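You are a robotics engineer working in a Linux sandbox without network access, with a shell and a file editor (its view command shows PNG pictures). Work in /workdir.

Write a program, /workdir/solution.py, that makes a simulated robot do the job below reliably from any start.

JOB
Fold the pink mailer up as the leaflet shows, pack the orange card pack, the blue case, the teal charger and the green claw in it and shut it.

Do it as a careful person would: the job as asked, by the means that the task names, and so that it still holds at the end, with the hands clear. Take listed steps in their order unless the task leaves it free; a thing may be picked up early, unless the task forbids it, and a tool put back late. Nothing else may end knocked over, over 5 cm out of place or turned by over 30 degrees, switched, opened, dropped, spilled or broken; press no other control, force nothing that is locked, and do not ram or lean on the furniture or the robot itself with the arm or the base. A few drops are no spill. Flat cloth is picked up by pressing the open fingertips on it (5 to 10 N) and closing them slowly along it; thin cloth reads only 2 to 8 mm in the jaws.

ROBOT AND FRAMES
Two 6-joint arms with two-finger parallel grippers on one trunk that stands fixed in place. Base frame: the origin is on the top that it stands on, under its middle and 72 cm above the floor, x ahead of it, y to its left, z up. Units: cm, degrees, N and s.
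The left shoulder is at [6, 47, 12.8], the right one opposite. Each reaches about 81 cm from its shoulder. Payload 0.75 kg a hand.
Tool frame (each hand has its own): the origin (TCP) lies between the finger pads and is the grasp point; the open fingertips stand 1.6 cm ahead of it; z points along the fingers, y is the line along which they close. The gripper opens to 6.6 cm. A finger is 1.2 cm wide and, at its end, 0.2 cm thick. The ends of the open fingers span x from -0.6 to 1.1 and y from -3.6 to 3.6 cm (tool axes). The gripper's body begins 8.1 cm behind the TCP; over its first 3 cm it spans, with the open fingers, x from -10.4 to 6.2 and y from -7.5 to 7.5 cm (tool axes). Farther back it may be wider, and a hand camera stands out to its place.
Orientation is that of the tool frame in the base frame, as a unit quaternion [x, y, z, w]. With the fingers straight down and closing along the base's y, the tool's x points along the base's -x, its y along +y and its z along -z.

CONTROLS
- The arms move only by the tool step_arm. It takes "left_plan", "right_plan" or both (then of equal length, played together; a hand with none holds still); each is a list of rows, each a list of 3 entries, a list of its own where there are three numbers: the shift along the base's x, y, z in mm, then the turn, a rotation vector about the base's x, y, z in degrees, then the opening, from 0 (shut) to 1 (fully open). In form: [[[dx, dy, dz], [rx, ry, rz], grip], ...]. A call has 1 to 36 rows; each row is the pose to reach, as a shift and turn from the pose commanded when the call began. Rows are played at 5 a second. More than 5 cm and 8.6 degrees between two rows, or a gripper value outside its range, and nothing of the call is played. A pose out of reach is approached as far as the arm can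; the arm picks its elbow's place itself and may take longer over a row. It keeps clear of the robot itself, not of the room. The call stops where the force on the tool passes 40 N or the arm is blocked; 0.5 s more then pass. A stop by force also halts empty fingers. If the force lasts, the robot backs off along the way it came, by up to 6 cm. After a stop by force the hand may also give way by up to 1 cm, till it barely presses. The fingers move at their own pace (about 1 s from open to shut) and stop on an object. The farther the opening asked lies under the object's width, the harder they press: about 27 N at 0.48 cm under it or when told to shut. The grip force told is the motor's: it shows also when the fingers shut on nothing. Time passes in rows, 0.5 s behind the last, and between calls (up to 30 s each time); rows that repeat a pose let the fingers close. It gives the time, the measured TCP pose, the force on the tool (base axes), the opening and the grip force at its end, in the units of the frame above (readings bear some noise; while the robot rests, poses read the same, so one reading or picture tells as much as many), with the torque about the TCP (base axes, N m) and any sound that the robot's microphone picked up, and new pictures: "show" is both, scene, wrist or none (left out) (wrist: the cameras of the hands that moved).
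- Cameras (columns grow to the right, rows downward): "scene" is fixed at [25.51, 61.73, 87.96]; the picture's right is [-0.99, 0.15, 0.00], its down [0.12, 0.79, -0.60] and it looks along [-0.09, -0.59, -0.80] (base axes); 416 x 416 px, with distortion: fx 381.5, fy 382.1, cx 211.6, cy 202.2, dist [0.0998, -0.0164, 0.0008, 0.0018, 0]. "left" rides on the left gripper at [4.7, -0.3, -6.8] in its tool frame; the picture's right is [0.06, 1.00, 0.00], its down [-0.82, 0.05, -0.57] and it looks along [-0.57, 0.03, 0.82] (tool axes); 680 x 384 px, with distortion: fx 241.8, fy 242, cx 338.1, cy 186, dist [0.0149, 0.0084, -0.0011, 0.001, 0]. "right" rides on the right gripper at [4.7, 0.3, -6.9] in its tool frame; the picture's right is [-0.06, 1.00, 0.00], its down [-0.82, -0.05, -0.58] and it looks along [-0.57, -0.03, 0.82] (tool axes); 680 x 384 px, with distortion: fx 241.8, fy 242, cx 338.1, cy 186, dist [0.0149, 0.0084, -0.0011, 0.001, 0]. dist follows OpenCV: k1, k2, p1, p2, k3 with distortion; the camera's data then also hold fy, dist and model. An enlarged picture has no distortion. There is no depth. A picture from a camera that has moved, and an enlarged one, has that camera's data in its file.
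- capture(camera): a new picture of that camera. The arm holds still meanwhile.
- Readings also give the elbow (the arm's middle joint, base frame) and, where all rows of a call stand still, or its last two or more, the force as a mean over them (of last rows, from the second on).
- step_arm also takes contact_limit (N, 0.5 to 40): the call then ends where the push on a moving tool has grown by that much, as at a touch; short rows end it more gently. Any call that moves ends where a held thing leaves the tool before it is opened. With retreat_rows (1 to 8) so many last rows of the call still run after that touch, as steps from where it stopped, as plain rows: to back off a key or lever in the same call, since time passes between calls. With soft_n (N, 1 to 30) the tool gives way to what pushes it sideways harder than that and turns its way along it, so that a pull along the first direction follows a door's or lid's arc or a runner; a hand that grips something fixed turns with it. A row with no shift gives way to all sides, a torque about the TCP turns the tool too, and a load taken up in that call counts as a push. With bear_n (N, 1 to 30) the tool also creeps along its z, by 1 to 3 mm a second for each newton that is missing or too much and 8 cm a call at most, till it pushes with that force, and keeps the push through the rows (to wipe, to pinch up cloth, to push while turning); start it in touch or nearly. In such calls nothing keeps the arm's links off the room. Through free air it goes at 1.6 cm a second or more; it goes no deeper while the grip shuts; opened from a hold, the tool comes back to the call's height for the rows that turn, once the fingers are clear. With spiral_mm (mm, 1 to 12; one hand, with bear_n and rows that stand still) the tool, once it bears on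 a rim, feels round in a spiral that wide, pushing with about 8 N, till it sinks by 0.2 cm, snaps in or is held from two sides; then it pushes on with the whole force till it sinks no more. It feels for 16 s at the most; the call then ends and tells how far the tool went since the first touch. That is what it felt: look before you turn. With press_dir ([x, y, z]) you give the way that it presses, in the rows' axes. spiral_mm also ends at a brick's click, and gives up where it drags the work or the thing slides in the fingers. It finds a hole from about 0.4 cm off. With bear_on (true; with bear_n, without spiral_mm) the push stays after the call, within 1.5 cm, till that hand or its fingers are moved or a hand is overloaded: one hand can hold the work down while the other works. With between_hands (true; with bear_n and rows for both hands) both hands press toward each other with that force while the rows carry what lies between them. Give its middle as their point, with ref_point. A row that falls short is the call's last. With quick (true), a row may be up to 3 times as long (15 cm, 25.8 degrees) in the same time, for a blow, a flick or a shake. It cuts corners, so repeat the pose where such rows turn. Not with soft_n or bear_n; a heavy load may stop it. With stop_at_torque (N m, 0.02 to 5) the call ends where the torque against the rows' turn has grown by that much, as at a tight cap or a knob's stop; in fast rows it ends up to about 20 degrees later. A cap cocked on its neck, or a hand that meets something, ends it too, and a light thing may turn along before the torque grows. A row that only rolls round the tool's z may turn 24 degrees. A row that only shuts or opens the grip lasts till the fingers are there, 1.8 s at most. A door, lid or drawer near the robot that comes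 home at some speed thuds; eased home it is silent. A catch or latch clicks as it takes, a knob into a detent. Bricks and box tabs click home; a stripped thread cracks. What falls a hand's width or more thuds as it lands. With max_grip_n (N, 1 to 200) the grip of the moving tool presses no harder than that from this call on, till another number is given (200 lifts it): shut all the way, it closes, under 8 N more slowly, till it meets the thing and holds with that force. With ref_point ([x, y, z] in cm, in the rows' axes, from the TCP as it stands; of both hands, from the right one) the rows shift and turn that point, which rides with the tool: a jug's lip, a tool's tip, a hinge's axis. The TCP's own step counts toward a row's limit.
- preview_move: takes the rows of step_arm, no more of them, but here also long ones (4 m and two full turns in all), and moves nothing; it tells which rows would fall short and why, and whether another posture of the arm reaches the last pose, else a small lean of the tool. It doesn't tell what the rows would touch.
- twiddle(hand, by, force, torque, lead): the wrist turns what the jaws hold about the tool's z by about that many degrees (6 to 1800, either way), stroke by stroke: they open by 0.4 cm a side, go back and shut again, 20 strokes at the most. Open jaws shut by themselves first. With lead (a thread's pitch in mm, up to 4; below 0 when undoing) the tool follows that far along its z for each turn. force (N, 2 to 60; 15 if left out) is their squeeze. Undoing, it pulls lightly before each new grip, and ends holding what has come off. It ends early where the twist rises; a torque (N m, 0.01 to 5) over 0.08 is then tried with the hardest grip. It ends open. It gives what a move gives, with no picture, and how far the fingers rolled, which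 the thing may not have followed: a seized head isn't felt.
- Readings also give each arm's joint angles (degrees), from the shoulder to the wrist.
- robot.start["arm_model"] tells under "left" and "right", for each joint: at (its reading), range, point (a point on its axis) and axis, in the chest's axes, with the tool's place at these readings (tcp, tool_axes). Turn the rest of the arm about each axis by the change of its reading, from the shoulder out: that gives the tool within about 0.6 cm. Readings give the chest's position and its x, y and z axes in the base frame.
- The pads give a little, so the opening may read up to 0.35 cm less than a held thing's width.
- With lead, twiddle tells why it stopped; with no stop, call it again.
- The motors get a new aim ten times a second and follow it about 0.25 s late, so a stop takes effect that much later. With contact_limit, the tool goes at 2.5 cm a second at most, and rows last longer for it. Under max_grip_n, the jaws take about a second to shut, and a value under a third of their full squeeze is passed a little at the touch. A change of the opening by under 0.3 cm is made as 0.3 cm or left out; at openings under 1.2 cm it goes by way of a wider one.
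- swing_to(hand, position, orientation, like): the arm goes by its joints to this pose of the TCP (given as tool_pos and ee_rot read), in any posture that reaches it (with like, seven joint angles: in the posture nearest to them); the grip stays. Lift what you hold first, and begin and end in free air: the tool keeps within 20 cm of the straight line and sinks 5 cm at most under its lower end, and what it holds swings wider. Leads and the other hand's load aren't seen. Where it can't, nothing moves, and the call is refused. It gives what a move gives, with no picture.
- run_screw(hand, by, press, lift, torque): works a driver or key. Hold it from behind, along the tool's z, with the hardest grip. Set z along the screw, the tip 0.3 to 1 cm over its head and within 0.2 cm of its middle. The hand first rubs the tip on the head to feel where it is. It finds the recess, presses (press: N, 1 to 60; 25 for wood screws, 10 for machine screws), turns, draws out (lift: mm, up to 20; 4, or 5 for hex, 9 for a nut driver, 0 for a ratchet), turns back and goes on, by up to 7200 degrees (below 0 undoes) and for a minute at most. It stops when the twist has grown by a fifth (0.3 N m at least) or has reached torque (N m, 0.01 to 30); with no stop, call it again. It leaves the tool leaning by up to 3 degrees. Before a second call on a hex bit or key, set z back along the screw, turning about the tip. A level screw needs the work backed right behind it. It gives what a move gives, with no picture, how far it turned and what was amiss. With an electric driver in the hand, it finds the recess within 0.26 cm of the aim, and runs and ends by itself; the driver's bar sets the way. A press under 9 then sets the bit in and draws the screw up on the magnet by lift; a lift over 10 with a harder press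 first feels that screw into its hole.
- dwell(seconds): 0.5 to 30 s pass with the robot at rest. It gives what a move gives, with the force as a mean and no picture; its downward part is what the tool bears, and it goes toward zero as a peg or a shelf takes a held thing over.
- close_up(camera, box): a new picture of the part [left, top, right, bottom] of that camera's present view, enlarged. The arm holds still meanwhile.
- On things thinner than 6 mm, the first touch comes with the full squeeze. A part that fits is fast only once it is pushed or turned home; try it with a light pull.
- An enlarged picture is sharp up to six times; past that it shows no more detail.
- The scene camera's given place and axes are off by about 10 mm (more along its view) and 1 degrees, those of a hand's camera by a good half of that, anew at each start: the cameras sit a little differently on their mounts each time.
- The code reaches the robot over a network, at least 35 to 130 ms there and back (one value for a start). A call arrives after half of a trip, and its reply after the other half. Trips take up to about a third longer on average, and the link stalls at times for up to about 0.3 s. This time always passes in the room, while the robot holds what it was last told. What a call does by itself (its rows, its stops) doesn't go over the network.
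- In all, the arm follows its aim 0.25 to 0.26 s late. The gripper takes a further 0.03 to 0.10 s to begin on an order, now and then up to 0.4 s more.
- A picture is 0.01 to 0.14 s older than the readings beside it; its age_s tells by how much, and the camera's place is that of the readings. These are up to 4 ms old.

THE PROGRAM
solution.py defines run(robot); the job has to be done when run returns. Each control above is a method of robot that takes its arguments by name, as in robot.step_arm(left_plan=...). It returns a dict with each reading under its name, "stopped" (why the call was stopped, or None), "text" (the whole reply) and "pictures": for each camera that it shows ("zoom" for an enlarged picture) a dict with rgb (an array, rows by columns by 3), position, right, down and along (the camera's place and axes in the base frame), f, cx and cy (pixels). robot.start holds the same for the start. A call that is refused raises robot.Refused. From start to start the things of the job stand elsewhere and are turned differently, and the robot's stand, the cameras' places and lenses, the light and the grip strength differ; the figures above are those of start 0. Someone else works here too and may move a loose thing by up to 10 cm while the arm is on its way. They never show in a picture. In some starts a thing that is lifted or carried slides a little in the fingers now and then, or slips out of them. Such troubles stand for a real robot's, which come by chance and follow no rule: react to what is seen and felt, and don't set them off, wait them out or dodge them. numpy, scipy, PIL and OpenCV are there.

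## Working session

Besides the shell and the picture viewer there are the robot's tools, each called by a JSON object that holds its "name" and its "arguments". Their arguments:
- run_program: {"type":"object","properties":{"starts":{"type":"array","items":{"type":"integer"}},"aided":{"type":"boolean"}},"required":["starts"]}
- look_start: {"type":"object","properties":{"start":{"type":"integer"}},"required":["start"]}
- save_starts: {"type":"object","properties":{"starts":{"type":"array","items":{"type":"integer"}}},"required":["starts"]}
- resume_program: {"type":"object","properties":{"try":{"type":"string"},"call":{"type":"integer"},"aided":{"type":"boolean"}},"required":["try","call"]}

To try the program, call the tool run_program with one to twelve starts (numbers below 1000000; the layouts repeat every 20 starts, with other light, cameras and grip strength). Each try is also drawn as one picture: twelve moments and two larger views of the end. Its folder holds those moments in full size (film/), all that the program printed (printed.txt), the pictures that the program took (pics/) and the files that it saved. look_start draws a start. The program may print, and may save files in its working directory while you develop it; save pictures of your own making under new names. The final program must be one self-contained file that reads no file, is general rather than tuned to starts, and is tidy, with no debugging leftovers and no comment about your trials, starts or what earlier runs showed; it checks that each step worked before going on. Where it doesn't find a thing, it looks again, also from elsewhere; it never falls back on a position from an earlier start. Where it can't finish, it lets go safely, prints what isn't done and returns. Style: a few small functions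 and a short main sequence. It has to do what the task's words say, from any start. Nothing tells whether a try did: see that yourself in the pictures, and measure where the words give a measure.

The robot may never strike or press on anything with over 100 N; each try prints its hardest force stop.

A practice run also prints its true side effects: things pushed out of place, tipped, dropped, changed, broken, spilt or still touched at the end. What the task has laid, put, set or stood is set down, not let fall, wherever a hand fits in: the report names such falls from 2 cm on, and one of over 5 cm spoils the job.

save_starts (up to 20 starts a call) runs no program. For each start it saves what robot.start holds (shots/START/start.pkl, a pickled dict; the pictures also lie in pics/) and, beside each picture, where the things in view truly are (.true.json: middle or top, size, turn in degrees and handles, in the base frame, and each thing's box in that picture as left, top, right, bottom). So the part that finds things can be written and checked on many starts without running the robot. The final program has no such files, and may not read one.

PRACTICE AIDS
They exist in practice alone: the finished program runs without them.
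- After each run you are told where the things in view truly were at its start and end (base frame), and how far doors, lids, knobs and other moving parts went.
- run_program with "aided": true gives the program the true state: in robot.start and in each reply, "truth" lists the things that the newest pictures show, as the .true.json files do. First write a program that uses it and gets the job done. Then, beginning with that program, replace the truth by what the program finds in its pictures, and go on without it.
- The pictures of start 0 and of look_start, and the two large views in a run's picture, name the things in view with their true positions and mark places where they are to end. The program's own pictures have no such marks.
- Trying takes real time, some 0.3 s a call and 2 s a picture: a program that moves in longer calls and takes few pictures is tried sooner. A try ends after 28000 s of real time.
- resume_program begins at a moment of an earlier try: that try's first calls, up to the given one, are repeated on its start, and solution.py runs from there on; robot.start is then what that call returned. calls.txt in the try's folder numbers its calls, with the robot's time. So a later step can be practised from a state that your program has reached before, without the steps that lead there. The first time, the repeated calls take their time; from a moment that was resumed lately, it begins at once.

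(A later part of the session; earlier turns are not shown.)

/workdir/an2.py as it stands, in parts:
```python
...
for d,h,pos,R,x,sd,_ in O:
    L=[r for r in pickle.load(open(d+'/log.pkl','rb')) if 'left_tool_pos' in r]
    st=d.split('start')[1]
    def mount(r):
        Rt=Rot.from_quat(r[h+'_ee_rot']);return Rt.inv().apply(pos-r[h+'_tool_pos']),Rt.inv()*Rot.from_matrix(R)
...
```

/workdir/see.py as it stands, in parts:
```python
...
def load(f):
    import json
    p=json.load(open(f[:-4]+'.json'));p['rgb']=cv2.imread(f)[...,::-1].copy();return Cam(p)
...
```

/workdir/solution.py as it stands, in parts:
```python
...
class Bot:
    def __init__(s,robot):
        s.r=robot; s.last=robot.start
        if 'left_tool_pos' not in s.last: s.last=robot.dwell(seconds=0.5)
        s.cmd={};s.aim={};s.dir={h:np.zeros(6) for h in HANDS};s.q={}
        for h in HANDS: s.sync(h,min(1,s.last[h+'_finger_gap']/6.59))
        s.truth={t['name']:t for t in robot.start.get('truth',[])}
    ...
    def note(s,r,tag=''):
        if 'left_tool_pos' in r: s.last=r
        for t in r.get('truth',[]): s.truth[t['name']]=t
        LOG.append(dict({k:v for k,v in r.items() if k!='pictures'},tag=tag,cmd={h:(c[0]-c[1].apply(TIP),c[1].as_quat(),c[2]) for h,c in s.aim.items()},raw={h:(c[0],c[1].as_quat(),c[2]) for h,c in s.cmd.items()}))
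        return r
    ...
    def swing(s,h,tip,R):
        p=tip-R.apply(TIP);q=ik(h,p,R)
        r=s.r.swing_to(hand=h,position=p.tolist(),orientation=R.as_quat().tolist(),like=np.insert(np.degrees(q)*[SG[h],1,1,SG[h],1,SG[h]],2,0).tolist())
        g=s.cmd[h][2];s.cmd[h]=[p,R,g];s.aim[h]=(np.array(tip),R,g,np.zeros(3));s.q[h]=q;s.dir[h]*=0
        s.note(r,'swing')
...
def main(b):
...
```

View /workdir/v/a.png

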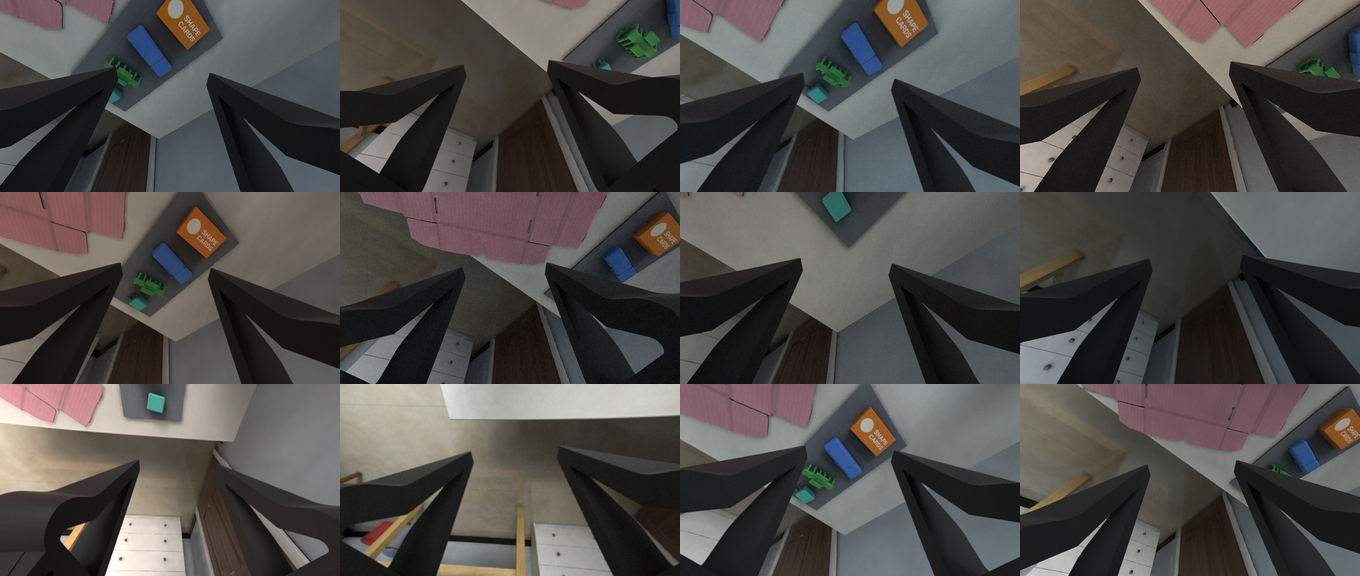

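```bash
mkdir -p /workdir/src && cd /workdir && cat > src/a_model.py <<'E'
"""Fold the pink mailer, pack the four things in it and shut it.

Lengths are in cm and forces in N. Joint angles are in radians, all other angles in degrees.
"""
from collections import namedtuple

import cv2
import numpy as np
from scipy.optimize import least_squares
from scipy.spatial.distance import cdist
from scipy.spatial.transform import Rotation


class Failed(Exception):
    """A step did not work."""


# ---------------------------------------------------------------- geometry

X, Y, Z = np.eye(3)


def unit(v):
    v = np.asarray(v, float)
    return v / (np.linalg.norm(v, axis=-1, keepdims=True) + 1e-12)


def turn(vector):
    """Rotation matrix of a rotation vector in degrees."""
    vector = np.asarray(vector, float)
    return Rotation.from_rotvec(vector.reshape(-1, 3), degrees=True).as_matrix().reshape(vector.shape + (3,))


def turn_of(R):
    return Rotation.from_matrix(R).as_rotvec(degrees=True)


def sin(degrees):
    return np.sin(np.radians(degrees))


def cos(degrees):
    return np.cos(np.radians(degrees))


# ---------------------------------------------------------------- the arms

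HANDS = LEFT, RIGHT = 'left', 'right'
OTHER = {LEFT: RIGHT, RIGHT: LEFT}
SHOULDER = {LEFT: np.array([6, 47, 12.8]), RIGHT: np.array([6, -47, 12.8])}
UPPER_ARM, CRANK, FOREARM, WRIST = 30.59, np.radians(11.22), 30.0, 19.98
LINKS = np.array([0 * Z, UPPER_ARM * (np.sin(CRANK) * X + np.cos(CRANK) * Z), FOREARM * Z, 0 * Z, WRIST * Z, 0 * Z])
AXES = np.array([Z, Y, Y, Z, Y, Z])
TIP = np.array([0.3, 0, 1.6])       # midway between the fingertips, in the tool frame
OPEN = 6.6
# The joints keep to these angles: inside their range, off a folded elbow and off a straight wrist.
LOWEST, HIGHEST = np.radians([[-150, -95, 30, -170, 10, -170], [150, 66, 155, 170, 121, 170]])

# Balls (x, y, z, radius; from TIP) that cover one shut finger, and the rest of the hand.
FINGER = np.array([[0, .1, -.4, .4], [0, .5, -2, 1.1], [-.2, 1, -4, 1.7], [-.4, 1.5, -6.5, 2.4]])
PALM = np.array([[0, y, -10.3, 2.1] for y in (-6, -3, 0, 3, 6)]
                + [[4.3, 0, -9.5, 2], [-5, 0, -13, 3], [-8.2, 0, -12.8, 3.2], [0, 0, -14, 3.4], [0, 0, -18, 3.4]])

# Where a hand is to be: its TIP, the tool's axes (columns), the opening and the force it pushes with.
Pose = namedtuple('Pose', 'tip R gap force', defaults=[0 * Z])


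def chain(hand, q):
    """The points and axes of the six joints (the last point is the TCP), and the tool's axes."""
    R, p, points, axes = np.eye(3), SHOULDER[hand] + 0 * q[..., :3], [], []
    for i in range(6):
        R = R @ turn(np.degrees(q[..., i, None]) * AXES[i])
        points.append(p)
        axes.append(R @ AXES[i])
        p = p + R @ LINKS[i]
    return np.stack(points, -2), np.stack(axes, -2), R


def tip_of(hand, q):
    points, _, R = chain(hand, q)
    return points[..., 5, :] + R @ TIP, R


def joints_for(hand, tip, R):
    """Joint angles with the elbow up; out of reach the arm is stretched."""
    wrist = tip - R @ (TIP + WRIST * Z) - SHOULDER[hand]
    bend = np.arccos(np.clip(((wrist ** 2).sum(-1) - UPPER_ARM ** 2 - FOREARM ** 2) / (2 * UPPER_ARM * FOREARM), -1, 1))
    lean = (np.arctan2(np.hypot(wrist[..., 0], wrist[..., 1]), wrist[..., 2])
            - np.arctan2(FOREARM * np.sin(bend), UPPER_ARM + FOREARM * np.cos(bend)))
    swing = np.arctan2(wrist[..., 1], wrist[..., 0])
    M = turn(-np.degrees(lean + bend)[..., None] * Y) @ turn(-np.degrees(swing)[..., None] * Z) @ R
    return np.stack([swing, lean - CRANK, bend + CRANK, np.arctan2(M[..., 1, 2], M[..., 0, 2]),
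                     np.arccos(np.clip(M[..., 2, 2], -1, 1)), np.arctan2(M[..., 2, 1], -M[..., 2, 0])], -1)


def leeway(q):
    """Degrees left to the nearest joint limit."""
    return np.degrees(np.minimum(q - LOWEST, HIGHEST - q)).min(-1)


def arm_balls(hand, q, gap):
    """Balls that cover the arm in each of the postures q: fingers first, then palm, forearm and upper arm."""
    points, _, R = chain(hand, q)
    finger = FINGER + [0, gap / 2, 0, 0]
    local = np.vstack([finger, finger * [1, -1, 1, 1], PALM])
    share = np.linspace(0, 1, 7)[:, None]
    centres = np.concatenate([points[..., 5:, :] + (local[:, :3] + TIP) @ R.swapaxes(-1, -2),
                              points[..., 4:5, :] * (1 - share) + points[..., 2:3, :] * share,
                              points[..., 2:3, :] * (1 - share[1:]) + points[..., 1:2, :] * share[1:]], -2)
    radii = np.r_[local[:, 3], [3.6] * 13]
    return np.concatenate([centres, radii[:, None] + 0 * centres[..., :1]], -1)


def distance(balls, others):
    """The least distance of each ball from any of the others."""
    flat = balls.reshape(-1, 4)
    return ((cdist(flat[:, :3], others[:, :3]) - others[:, 3]).min(1) - flat[:, 3]).reshape(balls.shape[:-1])


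def as_balls(points, radius):
    return np.c_[points, np.full(len(points), radius)]


POLE = np.array([[0, 0, 1, 5.2], [0, 0, 5, 4.8], [0, 0, 9, 3.2]] + [[0, 0, z, 2] for z in range(12, 60, 2)])


# ---------------------------------------------------------------- the mailer
# Its frame lies under the middle of its floor, with y toward the lid. Parts on the side +x end in '+'.

CARD = 0.3
WALL_Y, LID_Y, TUCK_Y = 6.66, 12.96, 25.94
EAR_X, OUTER_X, TOP_X, INNER_X, END_X, WING_X, WING_END = 10.5, 10.84, 17.13, 17.81, 23.83, 9.7, 15.03
SIDE = {1: '+', -1: '-'}

# The panel it hangs on, a point of that crease, the way from there into the panel, its outline on the flat blank.
Panel = namedtuple('Panel', 'parent crease outward outline')


def blank_panels():
    def both_sides(half):
        return half + [(-x, y) for x, y in half[::-1]]

    def side(outline, s, t=1):
        return [(s * x, t * y) for x, y in outline][::s * t]

    def band(half):
        return [(x, -y) for x, y in half] + half[::-1]

    ear = [(EAR_X, 6.99), (16.33, 6.99), (16.69, 7.38), (16.69, 11.13), (14.17, 12.5), (EAR_X, 12.77)]
    inner = band([(INNER_X, 6.38), (END_X, 6.06), (END_X, 4.7), (24.08, 4.5), (24.08, 2.5), (END_X, 2.3)])
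    wing = [(WING_X, 13.27), (10.64, 13.53), (12.04, 14.46), (13.47, 16.15), (WING_END, 18.8), (WING_END, 23.3), (WING_X, 25.28)]
    panels = {'floor': (None, 0, Z, both_sides([(OUTER_X, -WALL_Y), (OUTER_X, WALL_Y)])),
              'front': ('floor', WALL_Y, -Y, both_sides([(.4, -11.95), (.9, -12.35), (1.1, -LID_Y), (EAR_X, -LID_Y), (EAR_X, -WALL_Y)])),
              'back': ('floor', WALL_Y, Y, both_sides([(EAR_X, WALL_Y), (EAR_X, LID_Y)])),
              'lid': ('back', LID_Y, Y, both_sides([(WING_X, LID_Y), (WING_X, TUCK_Y)])),
              'tuck': ('lid', TUCK_Y, Y, both_sides([(9.19, TUCK_Y), (9.19, 29.7), (8.55, 30.98), (7.3, 31.6)]))}
    for s, n in SIDE.items():
        panels.update({'outer' + n: ('floor', OUTER_X, s * X, side(band([(OUTER_X, 6.78), (TOP_X, 6.78)]), s)),
                       'top' + n: ('outer' + n, TOP_X, s * X, side(band([(TOP_X, 6.38), (INNER_X, 6.38)]), s)),
                       'inner' + n: ('top' + n, INNER_X, s * X, side(inner, s)),
                       'front ear' + n: ('front', EAR_X, s * X, side(ear, s, -1)),
                       'back ear' + n: ('back', EAR_X, s * X, side(ear, s)),
                       'wing' + n: ('lid', WING_X, s * X, side(wing, s))})
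    return {name: Panel(parent, at * way + CARD / 2 * Z, way, np.float32(outline))
            for name, (parent, at, way, outline) in panels.items()}


PANELS = blank_panels()
SLOTS = [np.float32([(s * 10.145 + a * .225, t * 3.51 + b * 1.36) for a, b in ((-1, -1), (-1, 1), (1, 1), (1, -1))])
         for s in SIDE for t in SIDE]
CHART = np.zeros((800, 800), np.uint8)          # the panels' numbers from 1, on a grid of 1 mm
for number, panel in enumerate(PANELS.values(), 1):
    cv2.fillPoly(CHART, [np.int32(np.round(panel.outline * 10 + 400))], number)


def panel_at(flat):
    """Index of the panel at points of the flat blank, or -1."""
    cell = np.clip(np.round(flat[..., :2] * 10 + 400), 0, 799).astype(int)
    return CHART[cell[..., 1], cell[..., 0]].astype(int) - 1


def along(outline, step):
    """Points along an outline, and its outward normals there."""
    points, normals = [], []
    for a, b in zip(outline, np.roll(outline, -1, 0)):
        count = int(np.linalg.norm(b - a) / step)
        points += [[*(a + (b - a) * (i + .5) / count), 0] for i in range(count)]
        normals += [unit([b[1] - a[1], a[0] - b[0], 0])] * count
    return np.array(points), np.array(normals)


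def cut_edges():
    """Points on the blank's cut edges, their outward normals and the panels they belong to."""
    found = []
    for index, outline in list(enumerate(p.outline for p in PANELS.values()))[1:] + [(0, slot) for slot in SLOTS]:
        points, normals = along(outline, .4)
        beyond = panel_at(points + .14 * normals)
        names = list(PANELS)
        cut = [index == 0 or b < 0 or names[index] != PANELS[names[b]].parent and names[b] != PANELS[names[index]].parent
               for b in beyond]
        found.append(np.c_[points + CARD / 2 * Z, normals, np.full(len(points), index)][cut])
    found = np.vstack(found)
    return found[:, :3], found[:, 3:6], found[:, 6].astype(int)


EDGE, EDGE_NORMAL, EDGE_PANEL = cut_edges()
FACE = np.array([[x, y, CARD / 2] for x in np.arange(-23.25, 24, 1.5) for y in np.arange(-12, 32, 1.5)])
FACE = FACE[panel_at(FACE) >= 0]
FACE_PANEL = panel_at(FACE)


def flat_box(x, y, yaw):
    """The mailer's state: its place on the table and the angle of each crease."""
    return dict(dict.fromkeys(list(PANELS)[1:], 0.), x=x, y=y, yaw=yaw)


def frames(box):
    """For each panel, the turn and shift from the flat blank to the base frame."""
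    found = {'floor': (turn(box['yaw'] * Z), np.array([box['x'], box['y'], 0.]))}
    folds = turn([np.cross(p.outward, Z) * box[name] for name, p in PANELS.items() if p.parent])
    for (name, panel), fold in zip(list(PANELS.items())[1:], folds):
        R, shift = found[panel.parent]
        found[name] = R @ fold, R @ (panel.crease - fold @ panel.crease) + shift
    return tuple(map(np.array, zip(*found.values())))


def placed(frame, points, panels):
    return np.einsum('nij,nj->ni', frame[0][panels], points) + frame[1][panels]


def box_balls(box):
    frame = frames(box)
    return as_balls(np.vstack([placed(frame, FACE, FACE_PANEL), placed(frame, EDGE[::3], EDGE_PANEL[::3])]), CARD / 2)
E
cat > src/b_arms.py <<'E'


# ---------------------------------------------------------------- moving

# Per joint: the sag under gravity (rad per N m), the lag that friction leaves, and the stiffness (N m per rad).
SAG = np.radians([0, .16, .11, .55, .35, 0])
LAG, LAG_PER_LOAD = np.radians([[.18, .55, .48, .25, .28, .22], [0, .07, 0, 0, 0, 0]])
STIFFNESS = np.array([160, 265, 227, 60, 60, 30.])
PARKED = {LEFT: np.radians([0, -22, 108, 0, 88, 0]), RIGHT: np.radians([0, -22, 108, 0, 88, 0])}

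Posture = namedtuple('Posture', 'q gap force', defaults=[0 * Z])


class Arms:
    """Moves the hands to true poses, making up for the joints' offsets, sag and friction."""

    def __init__(self, robot):
        self.robot = robot
        self.offset = {hand: np.zeros(6) for hand in HANDS}     # true angles minus read ones
        self.heading = {hand: np.zeros(6) for hand in HANDS}    # the way that each joint last moved
        self.aim, self.sent = {}, {}
        for hand in HANDS:
            self.reading = robot.swing_to(hand=hand, position=list(robot.start[hand + '_tool_pos'] + Z),
                                          orientation=list(robot.start[hand + '_ee_rot']))
            self.sent[hand] = (robot.start[hand + '_tool_pos'] + Z,
                               Rotation.from_quat(robot.start[hand + '_ee_rot']).as_matrix())
            self.aim[hand] = Posture(self.read(hand), OPEN)

    def read_pose(self, hand):
        return np.array(self.reading[hand + '_tool_pos']), Rotation.from_quat(self.reading[hand + '_ee_rot']).as_matrix()

    def read(self, hand):
        position, R = self.read_pose(hand)
        return joints_for(hand, position + R @ TIP, R)

    def pose(self, hand):
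        """Where the hand truly is."""
        return Pose(*tip_of(hand, self.read(hand) + self.offset[hand]), self.reading[hand + '_finger_gap'])

    def aimed(self, hand):
        return Pose(*tip_of(hand, self.aim[hand].q), *self.aim[hand][1:])

    def balls(self, hand):
        return arm_balls(hand, *self.aim[hand][:2])

    def set_offset(self, hand, offset):
        self.aim[hand] = self.aim[hand]._replace(q=self.aim[hand].q + offset - self.offset[hand])
        self.offset[hand] = offset

    def command(self, hand, posture):
        """The pose to ask for so that the arm comes to this posture next."""
        self.heading[hand] = np.clip(self.heading[hand] + (posture.q - self.aim[hand].q) / np.radians(.12), -1, 1)
        self.aim[hand] = posture
        points, axes, R = chain(hand, posture.q)
        weights = (8.8, points[2], 2), (5.9, points[4], 4), (8.8, (points[4] + points[5]) / 2, 6)
        gravity = sum(-weight / 100 * np.cross(axes, at - points)[:, 2] * (np.arange(6) < joints) for weight, at, joints in weights)
        push = np.cross(axes, points[5] + R @ TIP - points) @ posture.force / 100
        points, _, R = chain(hand, posture.q - self.offset[hand] - SAG * gravity + push / STIFFNESS
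                             + self.heading[hand] * (LAG + LAG_PER_LOAD * abs(gravity)))
        return points[5], R

    def play(self, tracks, **options):
        """Go through equally long lists of postures, five a second."""
        rows, last = [], {hand: self.sent[hand] for hand in tracks}
        for postures in zip(*tracks.values()):
            now = {hand: self.command(hand, posture) for hand, posture in zip(tracks, postures)}
            steps = {hand: (now[hand][0] - last[hand][0], turn_of(now[hand][1] @ last[hand][1].T)) for hand in tracks}
            count = 1 + int(max(max(np.linalg.norm(s) / 4.9, np.linalg.norm(t) / 8.5) for s, t in steps.values()))
            rows += [{hand: (last[hand][0] + s * share, turn(t * share) @ last[hand][1], self.aim[hand].gap)
                      for hand, (s, t) in steps.items()} for share in np.arange(1, count + 1) / count]
            last = now
        for first in range(0, len(rows), 36):
            part = rows[first:first + 36]
            self.reading = self.robot.step_arm(**options, **{hand + '_plan': [
                [(10 * (p - self.sent[hand][0])).tolist(), turn_of(R @ self.sent[hand][1].T).tolist(), float(np.clip(gap / OPEN, 0, 1))]
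                for p, R, gap in (row[hand] for row in part)] for hand in tracks})
            self.sent.update({hand: part[-1][hand][:2] for hand in tracks})
            if self.reading['stopped']:
                for hand in HANDS:
                    self.sent[hand] = self.read_pose(hand)
                    self.aim[hand] = Posture(self.read(hand) + self.offset[hand], self.reading[hand + '_finger_gap'])
                raise Failed(self.reading['stopped'])

    def move(self, paths, step=1.2, **options):
        """Go straight from pose to pose; a row is at most step long. The hands reach their nth poses together."""
        tracks, last = {hand: [] for hand in paths}, {hand: self.aimed(hand) for hand in paths}
        for poses in zip(*paths.values()):
            now = dict(zip(paths, poses))
            turns = {hand: turn_of(now[hand].R @ last[hand].R.T) for hand in paths}
            count = 1 + int(max(max(np.linalg.norm(now[hand].tip - last[hand].tip) / step, np.linalg.norm(turns[hand]) / 7,
                                    abs(now[hand].gap - last[hand].gap) / min(step, 1.3)) for hand in paths))
            for hand in paths:
                a, b = last[hand], now[hand]
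                for share in np.arange(1, count + 1) / count:
                    q = joints_for(hand, a.tip + (b.tip - a.tip) * share, turn(turns[hand] * share) @ a.R)
                    tracks[hand].append(Posture(q, a.gap + (b.gap - a.gap) * share, a.force + (b.force - a.force) * share))
            last = now
        self.play(tracks, **options)

    def route(self, hand, goal, gap, obstacles):
        """Postures that lead to the goal through free air, by way of one posture between where that is needed."""
        def line(a, b):
            points = tip_of(hand, np.linspace(a, b, 9))[0]
            length = np.linalg.norm(np.diff(points, axis=0), axis=1).sum()
            return np.linspace(a, b, 2 + int(max(length / 4, np.degrees(np.linalg.norm(b - a)) / 8)))[1:]

        def room(track):
            balls = arm_balls(hand, track, max(gap, self.aim[hand].gap))
            return np.minimum(distance(balls, obstacles), balls[..., 2] - balls[..., 3]).min(-1)

        start, random = self.aim[hand].q, np.random.default_rng(0)
        ends = room(np.array([start, goal])) - .3
        for spread in np.linspace(0, 1, 150) ** .7:
            between = (start + goal) / 2 + spread * np.radians(random.normal([0, -25, 0, 0, 15, 0], [25, 20, 20, 25, 25, 20]))
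            between = np.clip(between, LOWEST, HIGHEST)
            track = np.vstack([line(start, between), line(between, goal)]) if spread else line(start, goal)
            rows = np.arange(len(track))
            if (room(track) >= np.minimum(2.5, np.minimum(ends[0] + .4 * rows, ends[1] + .4 * rows[::-1]))).all():
                return [Posture(q, gap) for q in track]
        raise Failed(f'no free way for the {hand} arm')
E
cat > src/c_see.py <<'E'


# ---------------------------------------------------------------- seeing

class View:
    """A picture and its camera. A hand's camera also has the arm's read angles and its place in the tool frame."""

    def __init__(self, picture, camera, arms):
        self.rgb, self.camera = np.float32(picture['rgb']), camera
        self.focal = np.array([picture['f'], picture.get('fy', picture['f'])])
        self.centre = np.array([picture['cx'], picture['cy']])
        self.dist = np.array(picture.get('dist', np.zeros(5)), float)
        axes = Rotation.from_matrix(np.transpose([picture['right'], picture['down'], picture['along']])).as_matrix()
        self.told = self.place = np.array(picture['position'], float), axes
        if camera in HANDS:
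            position, R = arms.read_pose(camera)
            self.q, self.gap = arms.read(camera), arms.reading[camera + '_finger_gap']
            self.told = (self.place[0] - position) @ R, R.T @ axes
        red, green, blue = cv2.GaussianBlur(self.rgb, (0, 0), 1).transpose(2, 0, 1)
        self.pink = red - green + np.minimum(blue - green, 0)
        self.slope = np.dstack(np.gradient(self.pink)[::-1])
        self.is_pink = cv2.blur(self.pink, (3, 3)) > .16 * cv2.blur(red, (3, 3)) + 2
        self.contrast = np.median(self.pink[self.is_pink]) if self.is_pink.any() else 40

    def true_place(self, mount, offset=None):
        """The camera's place, given the error of its mount (shift and turn) and its arm's joint offsets."""
        position, axes = self.told[0] + mount[:3], turn(mount[3:]) @ self.told[1]
        if self.camera not in HANDS:
            return position, axes
        points, _, R = chain(self.camera, self.q + offset)
        return points[5] + R @ position, R @ axes

    def pixels(self, points, place=None):
        position, axes = place or self.place
        local = (points - position) @ axes
        x, y = np.moveaxis(local[..., :2] / np.maximum(local[..., 2:], 1e-3), -1, 0)
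        k1, k2, p1, p2, k3 = self.dist
        r = np.minimum(x * x + y * y, 4)
        scale = 1 + r * (k1 + r * (k2 + r * k3)) + 2 * np.clip(p1 * y + p2 * x, -.1, .1)
        return np.stack([x * scale + p2 * r, y * scale + p1 * r], -1) * self.focal + self.centre

    def shows(self, pixels):
        return ((pixels > 2) & (pixels < np.array(self.pink.shape[::-1]) - 3)).all(-1)


def sample(image, pixels):
    return cv2.remap(np.float32(image), np.float32(np.clip(pixels, -9, 9999)), None, cv2.INTER_LINEAR)


def table_grid(low, high, step, height=0.):
    x, y = np.meshgrid(np.arange(low[0], high[0], step), np.arange(low[1], high[1], step))
    return np.dstack([x, y, 0 * x + height])


def best_match(score, grid, shape, size, yaws):
    """Place (x, y, yaw) and worth of the best match on a map of the table; shape weighs points in its own frame."""
    step = grid[0, 1, 0] - grid[0, 0, 0]
    half = int(size / step)
    patch = table_grid([-half] * 2, [half + 1] * 2, 1) * step
    padded, found = np.float32(np.pad(score, half)), []
    for yaw in yaws:
        weights = np.float32(shape(patch @ turn(yaw * Z)))
        _, worth, _, (column, row) = cv2.minMaxLoc(cv2.matchTemplate(padded, weights, cv2.TM_CCORR))
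        found.append((worth / weights[weights > 0].sum(), *grid[row, column, :2], yaw))
    return max(found)[1:], max(found)[0]


def spot_blank(views):
    """The rough place of the flat blank, or None."""
    grid = table_grid((-25, -70), (70, 70), 1.)
    pink = np.max([sample(view.is_pink, view.pixels(grid)) for view in views], 0)
    place, worth = best_match(pink, grid, lambda points: np.where(panel_at(points) >= 0, 1, -.5), 34, range(0, 360, 3))
    return flat_box(*place) if worth > .35 else None


def hidden(frame, points, eye):
    """Which points have a panel between them and the eye."""
    R, shift = frame
    start = np.einsum('pji,pnj->pni', R, points - shift[:, None])
    way = unit(np.einsum('pji,pj->pi', R, eye - shift)[:, None] - start)
    reach = (CARD / 2 - start[..., 2]) / (way[..., 2] + 1e-9)
    return ((reach > .1) & (reach < np.linalg.norm(points - eye, axis=1)) & (panel_at(start + way * reach[..., None]) >= 0)).any(0)


def edges_in(view, frame, place):
    """The cut edges that the view should show: points of the blank, their panels, pixels and outward normals."""
    facing = (unit(place[0] - placed(frame, EDGE, EDGE_PANEL)) * frame[0][EDGE_PANEL, :, 2]).sum(1)
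    flat = EDGE + np.sign(facing)[:, None] * CARD / 2 * Z
    points = placed(frame, flat, EDGE_PANEL)
    pixels = view.pixels(points, place)
    ahead = view.pixels(placed(frame, flat + .05 * np.cross(Z, EDGE_NORMAL), EDGE_PANEL), place) - pixels
    normals = unit(ahead[:, ::-1] * [-1, 1]) * np.sign(facing)[:, None]
    seen = view.shows(pixels) & (abs(facing) > .1)
    seen[seen] = ~hidden(frame, points[seen], place[0])
    return flat[seen], EDGE_PANEL[seen], pixels[seen], normals[seen]


def edge_strength(view, pixels, normals, shifts):
    """How steeply the pink falls off along each normal, at these shifts; about 1 at a clean edge."""
    slope = sample(view.slope, pixels[:, None] + normals[:, None] * shifts[:, None]) / (.27 * view.contrast)
    return -(slope * normals[:, None]).sum(-1) - abs((slope * (normals[:, ::-1] * [-1, 1])[:, None]).sum(-1))


def match_edges(view, frame, place, reach):
    """Like edges_in, but only edges that the picture shows within reach (pixels), at the pixels where it does."""
    flat, panels, pixels, normals = edges_in(view, frame, place)
    if len(flat):
        shifts = np.arange(-reach, reach + .1, .5)
        strength = edge_strength(view, pixels, normals, shifts)
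        rows, best = np.arange(len(flat)), (strength * (1 - .3 * (shifts / reach) ** 2))[:, 1:-1].argmax(1) + 1
        before, peak, after = (strength[rows, best + i] for i in (-1, 0, 1))
        shift = shifts[best] + .5 * np.clip((after - before) / np.maximum(2 * (2 * peak - before - after), 1e-6), -1, 1)
        return tuple(a[peak > .3] for a in (flat, panels, pixels + normals * shift[:, None], normals))
    return flat, panels, pixels, normals


def misfit(view, frame, place, matches):
    flat, panels, pixels, normals = matches
    return ((view.pixels(placed(frame, flat, panels), place) - pixels) * normals).sum(1)


def solve(errors, x, prior, scale):
    """Least squares that shrugs off errors far beyond scale and keeps x near 0 by prior; also the Hessian."""
    base = errors(x)
    J = np.transpose([(errors(x + 1e-3 * step) - base) / 1e-3 for step in np.eye(len(x))])
    new = x
    for _ in range(6):
        weighted = J.T / (1 + ((base + J @ (new - x)) / scale) ** 2)
        hessian = weighted @ J + np.diag((scale / prior) ** 2)
        new = np.linalg.solve(hessian, weighted @ (J @ x - base))
    return new, hessian


def locate_camera(view, box):
    """The camera's place as the blank shows it (in the blank's frame) and the weights of that fix, or None."""
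    def place(x):
        return view.place[0] + x[:3], turn(x[3:]) @ view.place[1]

    frame, x = frames(box), np.zeros(6)
    for reach in 44, 36, 28, 20, 14, 10, 7, 5, 4, 3, 3:
        matches = match_edges(view, frame, place(x), reach)
        x, hessian = solve(lambda x: misfit(view, frame, place(x), matches), x, np.repeat([.8, 3], 3), reach / 6)
    good = (abs(misfit(view, frame, place(x), matches)) < .7).sum()
    if good < max(60, .3 * len(edges_in(view, frame, place(x))[0])):
        return None
    (position, axes), R, shift = place(x), frame[0][0], frame[1][0]
    spread = np.linalg.inv(hessian) + np.diag(np.repeat([.03, .06], 3) ** 2)
    return (position - shift) @ R, R.T @ axes, np.linalg.cholesky(np.linalg.inv(spread)).T


def calibration_from(fixes, box):
    """The blank's place, the joints' offsets and the mounts' errors that explain the cameras' places best."""
    def unpack(x):
        return (flat_box(*(x[:3] + [box['x'], box['y'], box['yaw']])), dict(zip(HANDS, np.radians([x[3:9], x[9:15]]))),
                dict(zip((*HANDS, 'scene'), x[15:].reshape(3, 6))))

    def errors(x):
        blank, offsets, mounts = unpack(x)
        R, found = turn(blank['yaw'] * Z), []
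        for view, (position, axes, weights) in fixes:
            place = view.true_place(mounts[view.camera], offsets.get(view.camera))
            found.append(weights @ np.r_[R @ position + [blank['x'], blank['y'], 0] - place[0], turn_of(R @ axes @ place[1].T)])
        return np.concatenate(found)

    prior = np.r_[9, 9, 9, [2, 1, 1, 4, 3, 4] * 2, [.6, .6, .6, .6, .6, .4] * 2, 1.5, 1.5, 1.5, 1, 1, 1]
    x = np.zeros(len(prior))
    for scale in 30, 10, 4, 2, 2:
        x, _ = solve(errors, x, prior * scale, scale)
    return unpack(x)
E
cat > src/d_cell.py <<'E'


# ---------------------------------------------------------------- the workplace

class Cell:
    """The robot with what it knows of the things on the table."""

    def __init__(self, robot):
        self.robot, self.arms = robot, Arms(robot)
        self.mounts = {camera: np.zeros(6) for camera in (*HANDS, 'scene')}
        self.scene = View(robot.start['pictures']['scene'], 'scene', self.arms)
        self.box = None
        self.furniture = POLE

    def corrected(self, view):
        view.place = view.true_place(self.mounts[view.camera], self.arms.offset.get(view.camera))
        return view

    def picture(self, camera):
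        return self.corrected(View(self.robot.capture(camera=camera)['pictures'][camera], camera, self.arms))

    def close_up(self, points):
        """An enlarged picture of these points from the scene camera."""
        size = len(self.scene.pink)
        pixels = np.clip(self.corrected(self.scene).pixels(points), 0, size)
        side = int(np.clip(np.ptp(pixels, axis=0).max() + 16, size / 6, size))
        left, top = np.clip((pixels.min(0) + pixels.max(0) - side) / 2, 0, size - side).astype(int).tolist()
        reply = self.robot.close_up(camera='scene', box=[left, top, left + side, top + side])
        return self.corrected(View(reply['pictures']['zoom'], 'scene', self.arms))

    def obstacles(self, hand):
        return np.vstack([self.furniture, self.arms.balls(OTHER[hand])] + ([box_balls(self.box)] if self.box else []))

    def swing(self, hand, q, gap=OPEN):
        self.arms.play({hand: self.arms.route(hand, q, gap, self.obstacles(hand))})

    def travel(self, hand, pose):
        self.swing(hand, joints_for(hand, pose.tip, pose.R), pose.gap)

    def park(self, *hands):
        for hand in hands:
            self.swing(hand, PARKED[hand])


def viewpoints(cell, hand, target, count):
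    """Postures, as unlike each other as may be, from which the hand's camera looks at the target."""
    random = np.random.default_rng(1)
    R = turn(random.normal(0, 28, (1500, 3)) * [1, 1, 0]) @ turn(random.uniform(-180, 180, (1500, 1)) * Z) @ turn(180 * Y)
    eye = target + random.normal(0, 5, (1500, 3)) * [1, 1, 0] - R @ unit([-.33, 0, 1]) * random.uniform(22, 32, (1500, 1))
    tip = eye + R @ [-4.4, 0, 8.4]
    q = joints_for(hand, tip, R)
    q = q[(leeway(q) > 12) & (abs(q[:, 3]) < 1.5) & (abs(q[:, 5]) < 2.3) & (tip[:, 2] > 11) & (R[:, 2, 2] < -.6)]
    balls = arm_balls(hand, q, OPEN)
    q = q[(distance(balls, cell.obstacles(hand)).min(1) > 6) & (balls[:, :19, 0].min(1) > 8) & (balls[..., 2].min(1) > 10)]
    if len(q) < count:
        raise Failed(f'the {hand} hand cannot get a view of the mailer')
    chosen = [abs(q[:, 3:] - [0, 1, 0]).sum(1).argmin()]
    while len(chosen) < count:
        chosen.append(cdist(q * [2, 2, 2, 1, 1.5, .8], q[chosen] * [2, 2, 2, 1, 1.5, .8]).min(1).argmax())
    return sorted(q[chosen], key=lambda angles: angles[5])


def calibrate(cell):
    """Use the flat blank as a target to find the joints' offsets and the cameras' true places."""
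    blank = box_balls(cell.box)[:, :3]
    middle = np.array([cell.box['x'], cell.box['y'], 0])
    views = [cell.close_up(blank)]
    for hand in HANDS:
        for q in viewpoints(cell, hand, middle, 12):
            cell.swing(hand, q)
            cell.arms.reading = cell.robot.dwell(seconds=.5)
            views.append(cell.picture(hand))
        cell.park(hand)
    for _ in range(2):
        fixes = [(view, fix) for view in views if (fix := locate_camera(cell.corrected(view), cell.box))]
        cell.box, offsets, cell.mounts = calibration_from(fixes, cell.box)
        for hand in HANDS:
            cell.arms.set_offset(hand, offsets[hand])
    return views
E
cat > dev.py <<'E'


# ======== development harness (not in the final program)
import pickle, base64, sys, time, traceback
np.set_printoptions(precision=2, suppress=True, linewidth=200)
class Spy:
    def __init__(s, robot, n=0):
        s.r=robot; s.start=robot.start; s.Refused=robot.Refused; s.log=[]; s.n=n; s.tag=''; s.cell=None; s.marks={}
        s.truth={t['name']:t for t in robot.start.get('truth',[])}
        s.log.append(s.strip('start',robot.start))
    def strip(s,name,r):
        e={k:v for k,v in r.items() if k!='pictures'}
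        e.update(call=name,n=s.n,tag=s.tag,pictures={c:{k:v for k,v in p.items() if k!='rgb'} for c,p in (r.get('pictures') or {}).items()})
        if s.cell:
            e['aim']={h:tuple(s.cell.arms.aim[h]) for h in HANDS}; e['offset']=dict(s.cell.arms.offset); e['box']=dict(s.cell.box or {}); e['mounts']=dict(s.cell.mounts)
        return e
    def __getattr__(s,name):
        def call(**kw):
            r=getattr(s.r,name)(**kw); s.n+=1
            for t in r.get('truth',[]): s.truth[t['name']]=t
            s.log.append(s.strip(name,r)); return r
        return call
TRUE={'front':'front wall','back':'back wall','lid':'lid','tuck':'tuck flap'}
for _n,_s in(('+','right'),('-','left')):
    TRUE.update({'outer'+_n:_s+' outer wall','top'+_n:_s+' wall top','inner'+_n:_s+' inner wall','front ear'+_n:_s+' front ear','back ear'+_n:_s+' back ear','wing'+_n:_s+' lid wing'})
def true_box(truth,box=None):
    m=truth['pink mailer']; b=dict(box or flat_box(0,0,0),x=m['centre'][0],y=m['centre'][1],yaw=m['yaw'])
    if box: b['yaw']+=180*round((box['yaw']-b['yaw'])/180)
    b.update({k:truth['pink mailer '+v]['now'] for k,v in TRUE.items() if 'pink mailer '+v in truth}); return b
def tag(cell,t): cell.robot.tag=t
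def mark(cell,name):
    a={k:v for k,v in vars(cell.arms).items() if k not in('robot','reading')}; a['aim']={h:tuple(v) for h,v in a['aim'].items()}
    a['reading']={k:v for k,v in cell.arms.reading.items() if k not in('pictures','truth','text')}
    c={k:v for k,v in vars(cell).items() if k not in('robot','arms','scene')}
    cell.robot.marks[name]=pickle.dumps(dict(n=cell.robot.n,arms=a,cell=c,scene=cell.robot.scene_meta,truth=cell.robot.truth))
def run(robot):
    st=pickle.loads(base64.b64decode(STATE)) if STATE else None
    spy=Spy(robot,st['n'] if st else 0)
    try:
        if st:
            cell=Cell.__new__(Cell); cell.arms=Arms.__new__(Arms); vars(cell).update(st['cell']); vars(cell.arms).update(st['arms'])
            cell.arms.aim={h:Posture(*v) for h,v in cell.arms.aim.items()}; cell.robot=cell.arms.robot=spy; spy.scene_meta=st['scene']
            cell.scene=View(dict(st['scene'],rgb=np.zeros((416,416,3))),'scene',cell.arms); spy.truth={**st['truth'],**spy.truth}
        else:
            spy.scene_meta=spy.log[0]['pictures']['scene']; cell=Cell(spy)
        spy.cell=cell
        main(cell)
    except Exception as e:
        print(' < '.join(f'{f.name}:{f.lineno}' for f in traceback.extract_tb(e.__traceback__)[::-1][:5]),repr(e)[:300])
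    finally:
        pickle.dump(spy.log,open('log.pkl','wb')); pickle.dump(spy.marks,open('marks.pkl','wb'))
E
cat > build.py <<'E'
"""python3 build.py [exp.py [run.start mark]]  -> solution.py (no args: final program)"""
import sys,glob,pickle,base64
src=''.join(open(f).read() for f in sorted(glob.glob('/workdir/src/*.py')))
def rundir(a):
    if a=='-': return sorted(glob.glob('/workdir/runs/*'))[-1]
    n,*s=a.split('.');return sorted(glob.glob(f'/workdir/runs/{int(n):03d}_*'+(f'start{s[0]}' if s else '')))[0]
if __name__=='__main__':
    if len(sys.argv)>1:
        st=''
        if len(sys.argv)>2:
            d=rundir(sys.argv[2]);b=pickle.load(open(d+'/marks.pkl','rb'))[sys.argv[3]];st=base64.b64encode(b).decode();print(d,'call',pickle.loads(b)['n'])
        src+=open('dev.py').read()+f'\nSTATE={st!r}\n'+open(sys.argv[1]).read()
    open('solution.py','w').write(src);compile(src,'solution.py','exec')
E
cat > lib.py <<'E'
"""offline access to the program's functions and to runs"""
import build,glob,json
open('/tmp/_lib_src.py','w').write(build.src+open('/workdir/dev.py').read())
exec(compile(open('/tmp/_lib_src.py').read(),'/tmp/_lib_src.py','exec'))
from build import rundir
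def loadlog(a): return pickle.load(open(rundir(a)+'/log.pkl','rb'))
def loadviews(a,only=None):
    d=rundir(a);arms=Arms.__new__(Arms);out=[]
    L=loadlog(a);files=sorted(f for f in glob.glob(d+'/pics/*.png') if '/000_' not in f);k=0;truth={}
    for e in L:
        if 'left_tool_pos' in e: arms.reading=e
        for t in e.get('truth',[]): truth[t['name']]=t
        if e['call']=='start': continue
        for c,p in e['pictures'].items():
            f=files[k];k+=1;assert f.endswith(c+'.png'),(f,c)
            if only is not None and e['n'] not in only: continue
            v=View(dict(p,rgb=cv2.imread(f)[...,::-1]),'scene' if c=='zoom' else c,arms);v.e=e;v.file=f;v.truth=dict(truth);v.reading=arms.reading
            v.place=v.true_place(e['mounts'][v.camera],e['offset'].get(v.camera));out.append(v)
    return out
def overlay(v,box,scale=1,gain=1):
    im=np.clip(v.rgb[...,::-1]*gain,0,255).astype('u1');im=cv2.resize(im,None,fx=scale,fy=scale,interpolation=cv2.INTER_AREA if scale<1 else cv2.INTER_CUBIC)
    if box:
        for p in edges_in(v,frames(box),v.place)[2]: im[int((p[1]+.5)*scale),int((p[0]+.5)*scale)]=(0,255,0)
    return im
def tile(ims,cols,out='/workdir/v/a.png'):
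    h=max(i.shape[0] for i in ims);rows=[np.hstack([np.pad(i,((0,h-i.shape[0]),(0,2),(0,0))) for i in ims[k:k+cols]]) for k in range(0,len(ims),cols)]
    w=max(r.shape[1] for r in rows);cv2.imwrite(out,np.vstack([np.pad(r,((0,2),(0,w-r.shape[1]),(0,0))) for r in rows]))
E
cat > t1.py <<'E'
from lib import *
print(len(EDGE),len(FACE))
for i in range(20):
    s=pickle.load(open(f'shots/{i}/start.pkl','rb'));v=View(s['pictures']['scene'],'scene',None)
    m=[t for t in json.load(open(f'shots/{i}/pics/000_scene.true.json'))['things'] if t['name']=='pink mailer'][0]
    t=time.time();b=spot_blank([v]);t=time.time()-t
    f=b and locate_camera(v,b)
    print(i,b and np.array([b['x']-m['centre'][0],b['y']-m['centre'][1],b['yaw']-m['yaw']]),round(t,1),f is not None,end=' | ')
E
python3 t1.py
```

```text
616 664
0 [0.8 1.  1. ] 0.1 True | 1 [ 2.5  2.3 -1. ] 0.0 True | 2 [-3.8 -0.3  0. ] 0.0 True | 3 [-0.5 -0.2 -2. ] 0.0 True | 4 [-1.2  2.   0. ] 0.0 True | 5 [ 1.2  0.4 -1. ] 0.0 True | 6 [-1.   0.4 -1. ] 0.0 True | 7 [0.3 3.4 1. ] 0.0 True | 8 [0.3 2.4 0. ] 0.1 True | 9 [-0.2  2.   2. ] 0.1 True | 10 [0.  0.3 1. ] 0.1 True | 11 [ 0.6 -1.   1. ] 0.0 True | 12 [ 1.2 -1.3 -1. ] 0.1 True | 13 [ 0.  -0.7  1. ] 0.1 True | 14 [ 1.1  0.8 -1. ] 0.0 True | 15 [ 1.5 -2.4  1. ] 0.1 True | 16 [ 0.9  0.4 -1. ] 0.1 True | 17 [-0.6  1.9 -1. ] 0.1 True | 18 [ 2.7 -0.9  1. ] 0.1 True | 19 [5.4 0.7 1. ] 0.1 True | 
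```

```bash
cd /workdir && cat > e3.py <<'E'
def main(cell):
    A=cell.arms
    cell.park(RIGHT,LEFT)
    cell.box=spot_blank([cell.scene,cell.picture('scene')])
    calibrate(cell);mark(cell,'cal')
    b=cell.box;print(np.array([b['x'],b['y'],b['yaw']]),cell.robot.truth['pink mailer']['centre'],cell.robot.truth['pink mailer']['yaw'])
    c=np.array([b['x'],b['y'],0])
    for h in HANDS:
        d=unit((c-SHOULDER[h])*[1,1,0]);az=np.degrees(np.arctan2(d[1],d[0]));p=c-6*d;tilt=max(0,(np.linalg.norm((p-SHOULDER[h])[:2])-50)*2.8)
        for k,roll in enumerate((0,90)):
            R=turn(az*Z)@turn((180-tilt)*Y)@turn(roll*Z);lift=abs(R[2,1])*3.4*Z
            tag(cell,f'tip {h}')
            cell.travel(h,Pose(p+4*Z+lift,R,OPEN));A.move({h:[Pose(p+1.5*Z+lift,R,OPEN)]})
            cell.close_up(np.array([p+2*Z+lift]));cell.picture(h)
            tag(cell,f'touch {h}')
            A.move({h:[Pose(p+.3*Z+lift,R,OPEN),Pose(p+.3*Z+lift,R,OPEN,-6*Z)]},step=.4)
            cell.picture(h)
            A.move({h:[Pose(p+.3*Z+lift,R,OPEN,-16*Z)]},step=.4)
            cell.picture(h)
            A.move({h:[Pose(p+5*Z+lift,R,OPEN)]})
        cell.park(h)
E
python3 build.py e3.py && cat > t2.py <<'E'
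from lib import *
exec(open('e3.py').read())
class Fake:
    Refused=KeyError
    def __init__(s,i):
        s.start=pickle.load(open(f'shots/{i}/start.pkl','rb'));s.st={k:v for k,v in s.start.items() if k!='pictures'};s.rows=0
        s.start['truth']=json.load(open(f'shots/{i}/pics/000_scene.true.json'))['things']
    def swing_to(s,hand,position,orientation): s.st[hand+'_tool_pos']=position;return dict(s.st)
    def dwell(s,seconds): return dict(s.st)
    def step_arm(s,**k):
        for h in HANDS:
            if h+'_plan' in k:
                r=k[h+'_plan'][-1];s.rows+=len(k[h+'_plan'])
                s.st[h+'_tool_pos']=s.st[h+'_tool_pos']+np.array(r[0])/10;s.st[h+'_ee_rot']=(Rotation.from_rotvec(r[1],degrees=True)*Rotation.from_quat(s.st[h+'_ee_rot'])).as_quat()
        return dict(s.st)
    def capture(s,camera): return dict(pictures={camera:s.start['pictures'][camera]})
    def close_up(s,camera,box): return dict(pictures={'zoom':s.start['pictures'][camera]})
for i in (10,5,19,7):
    f=Fake(i);STATE='';t=time.time();run(f);print(i,f.rows,time.time()-t)
E
python3 t2.py
```

```text
Traceback (most recent call last):
  File "/workdir/t2.py", line 19, in <module>
    f=Fake(i);STATE='';t=time.time();run(f);print(i,f.rows,time.time()-t)
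                                     ~~~^^^
  File "/tmp/_lib_src.py", line 638, in run
    st=pickle.loads(base64.b64decode(STATE)) if STATE else None
                                                ^^^^^
NameError: name 'STATE' is not defined
```

```bash
cd /workdir && sed -i "s/^from lib import \*/exec(open('lib.py').read())/" t2.py && python3 t2.py
```

```text
[ 19.21  -2.26 107.16] [20.0, -2.3, 0.2] 107.0
10 564 1.8682761192321777
[ 18.26 -18.21  64.39] [17.8, -19.4, 0.2] 64.0
5 608 2.108504056930542
[ 11.38 -26.7   58.63] [12.6, -27.7, 0.2] 59.0
19 540 1.5136051177978516
[ 24.68 -22.69  76.03] [23.7, -21.4, 0.2] 74.0
7 556 4.3858513832092285
```

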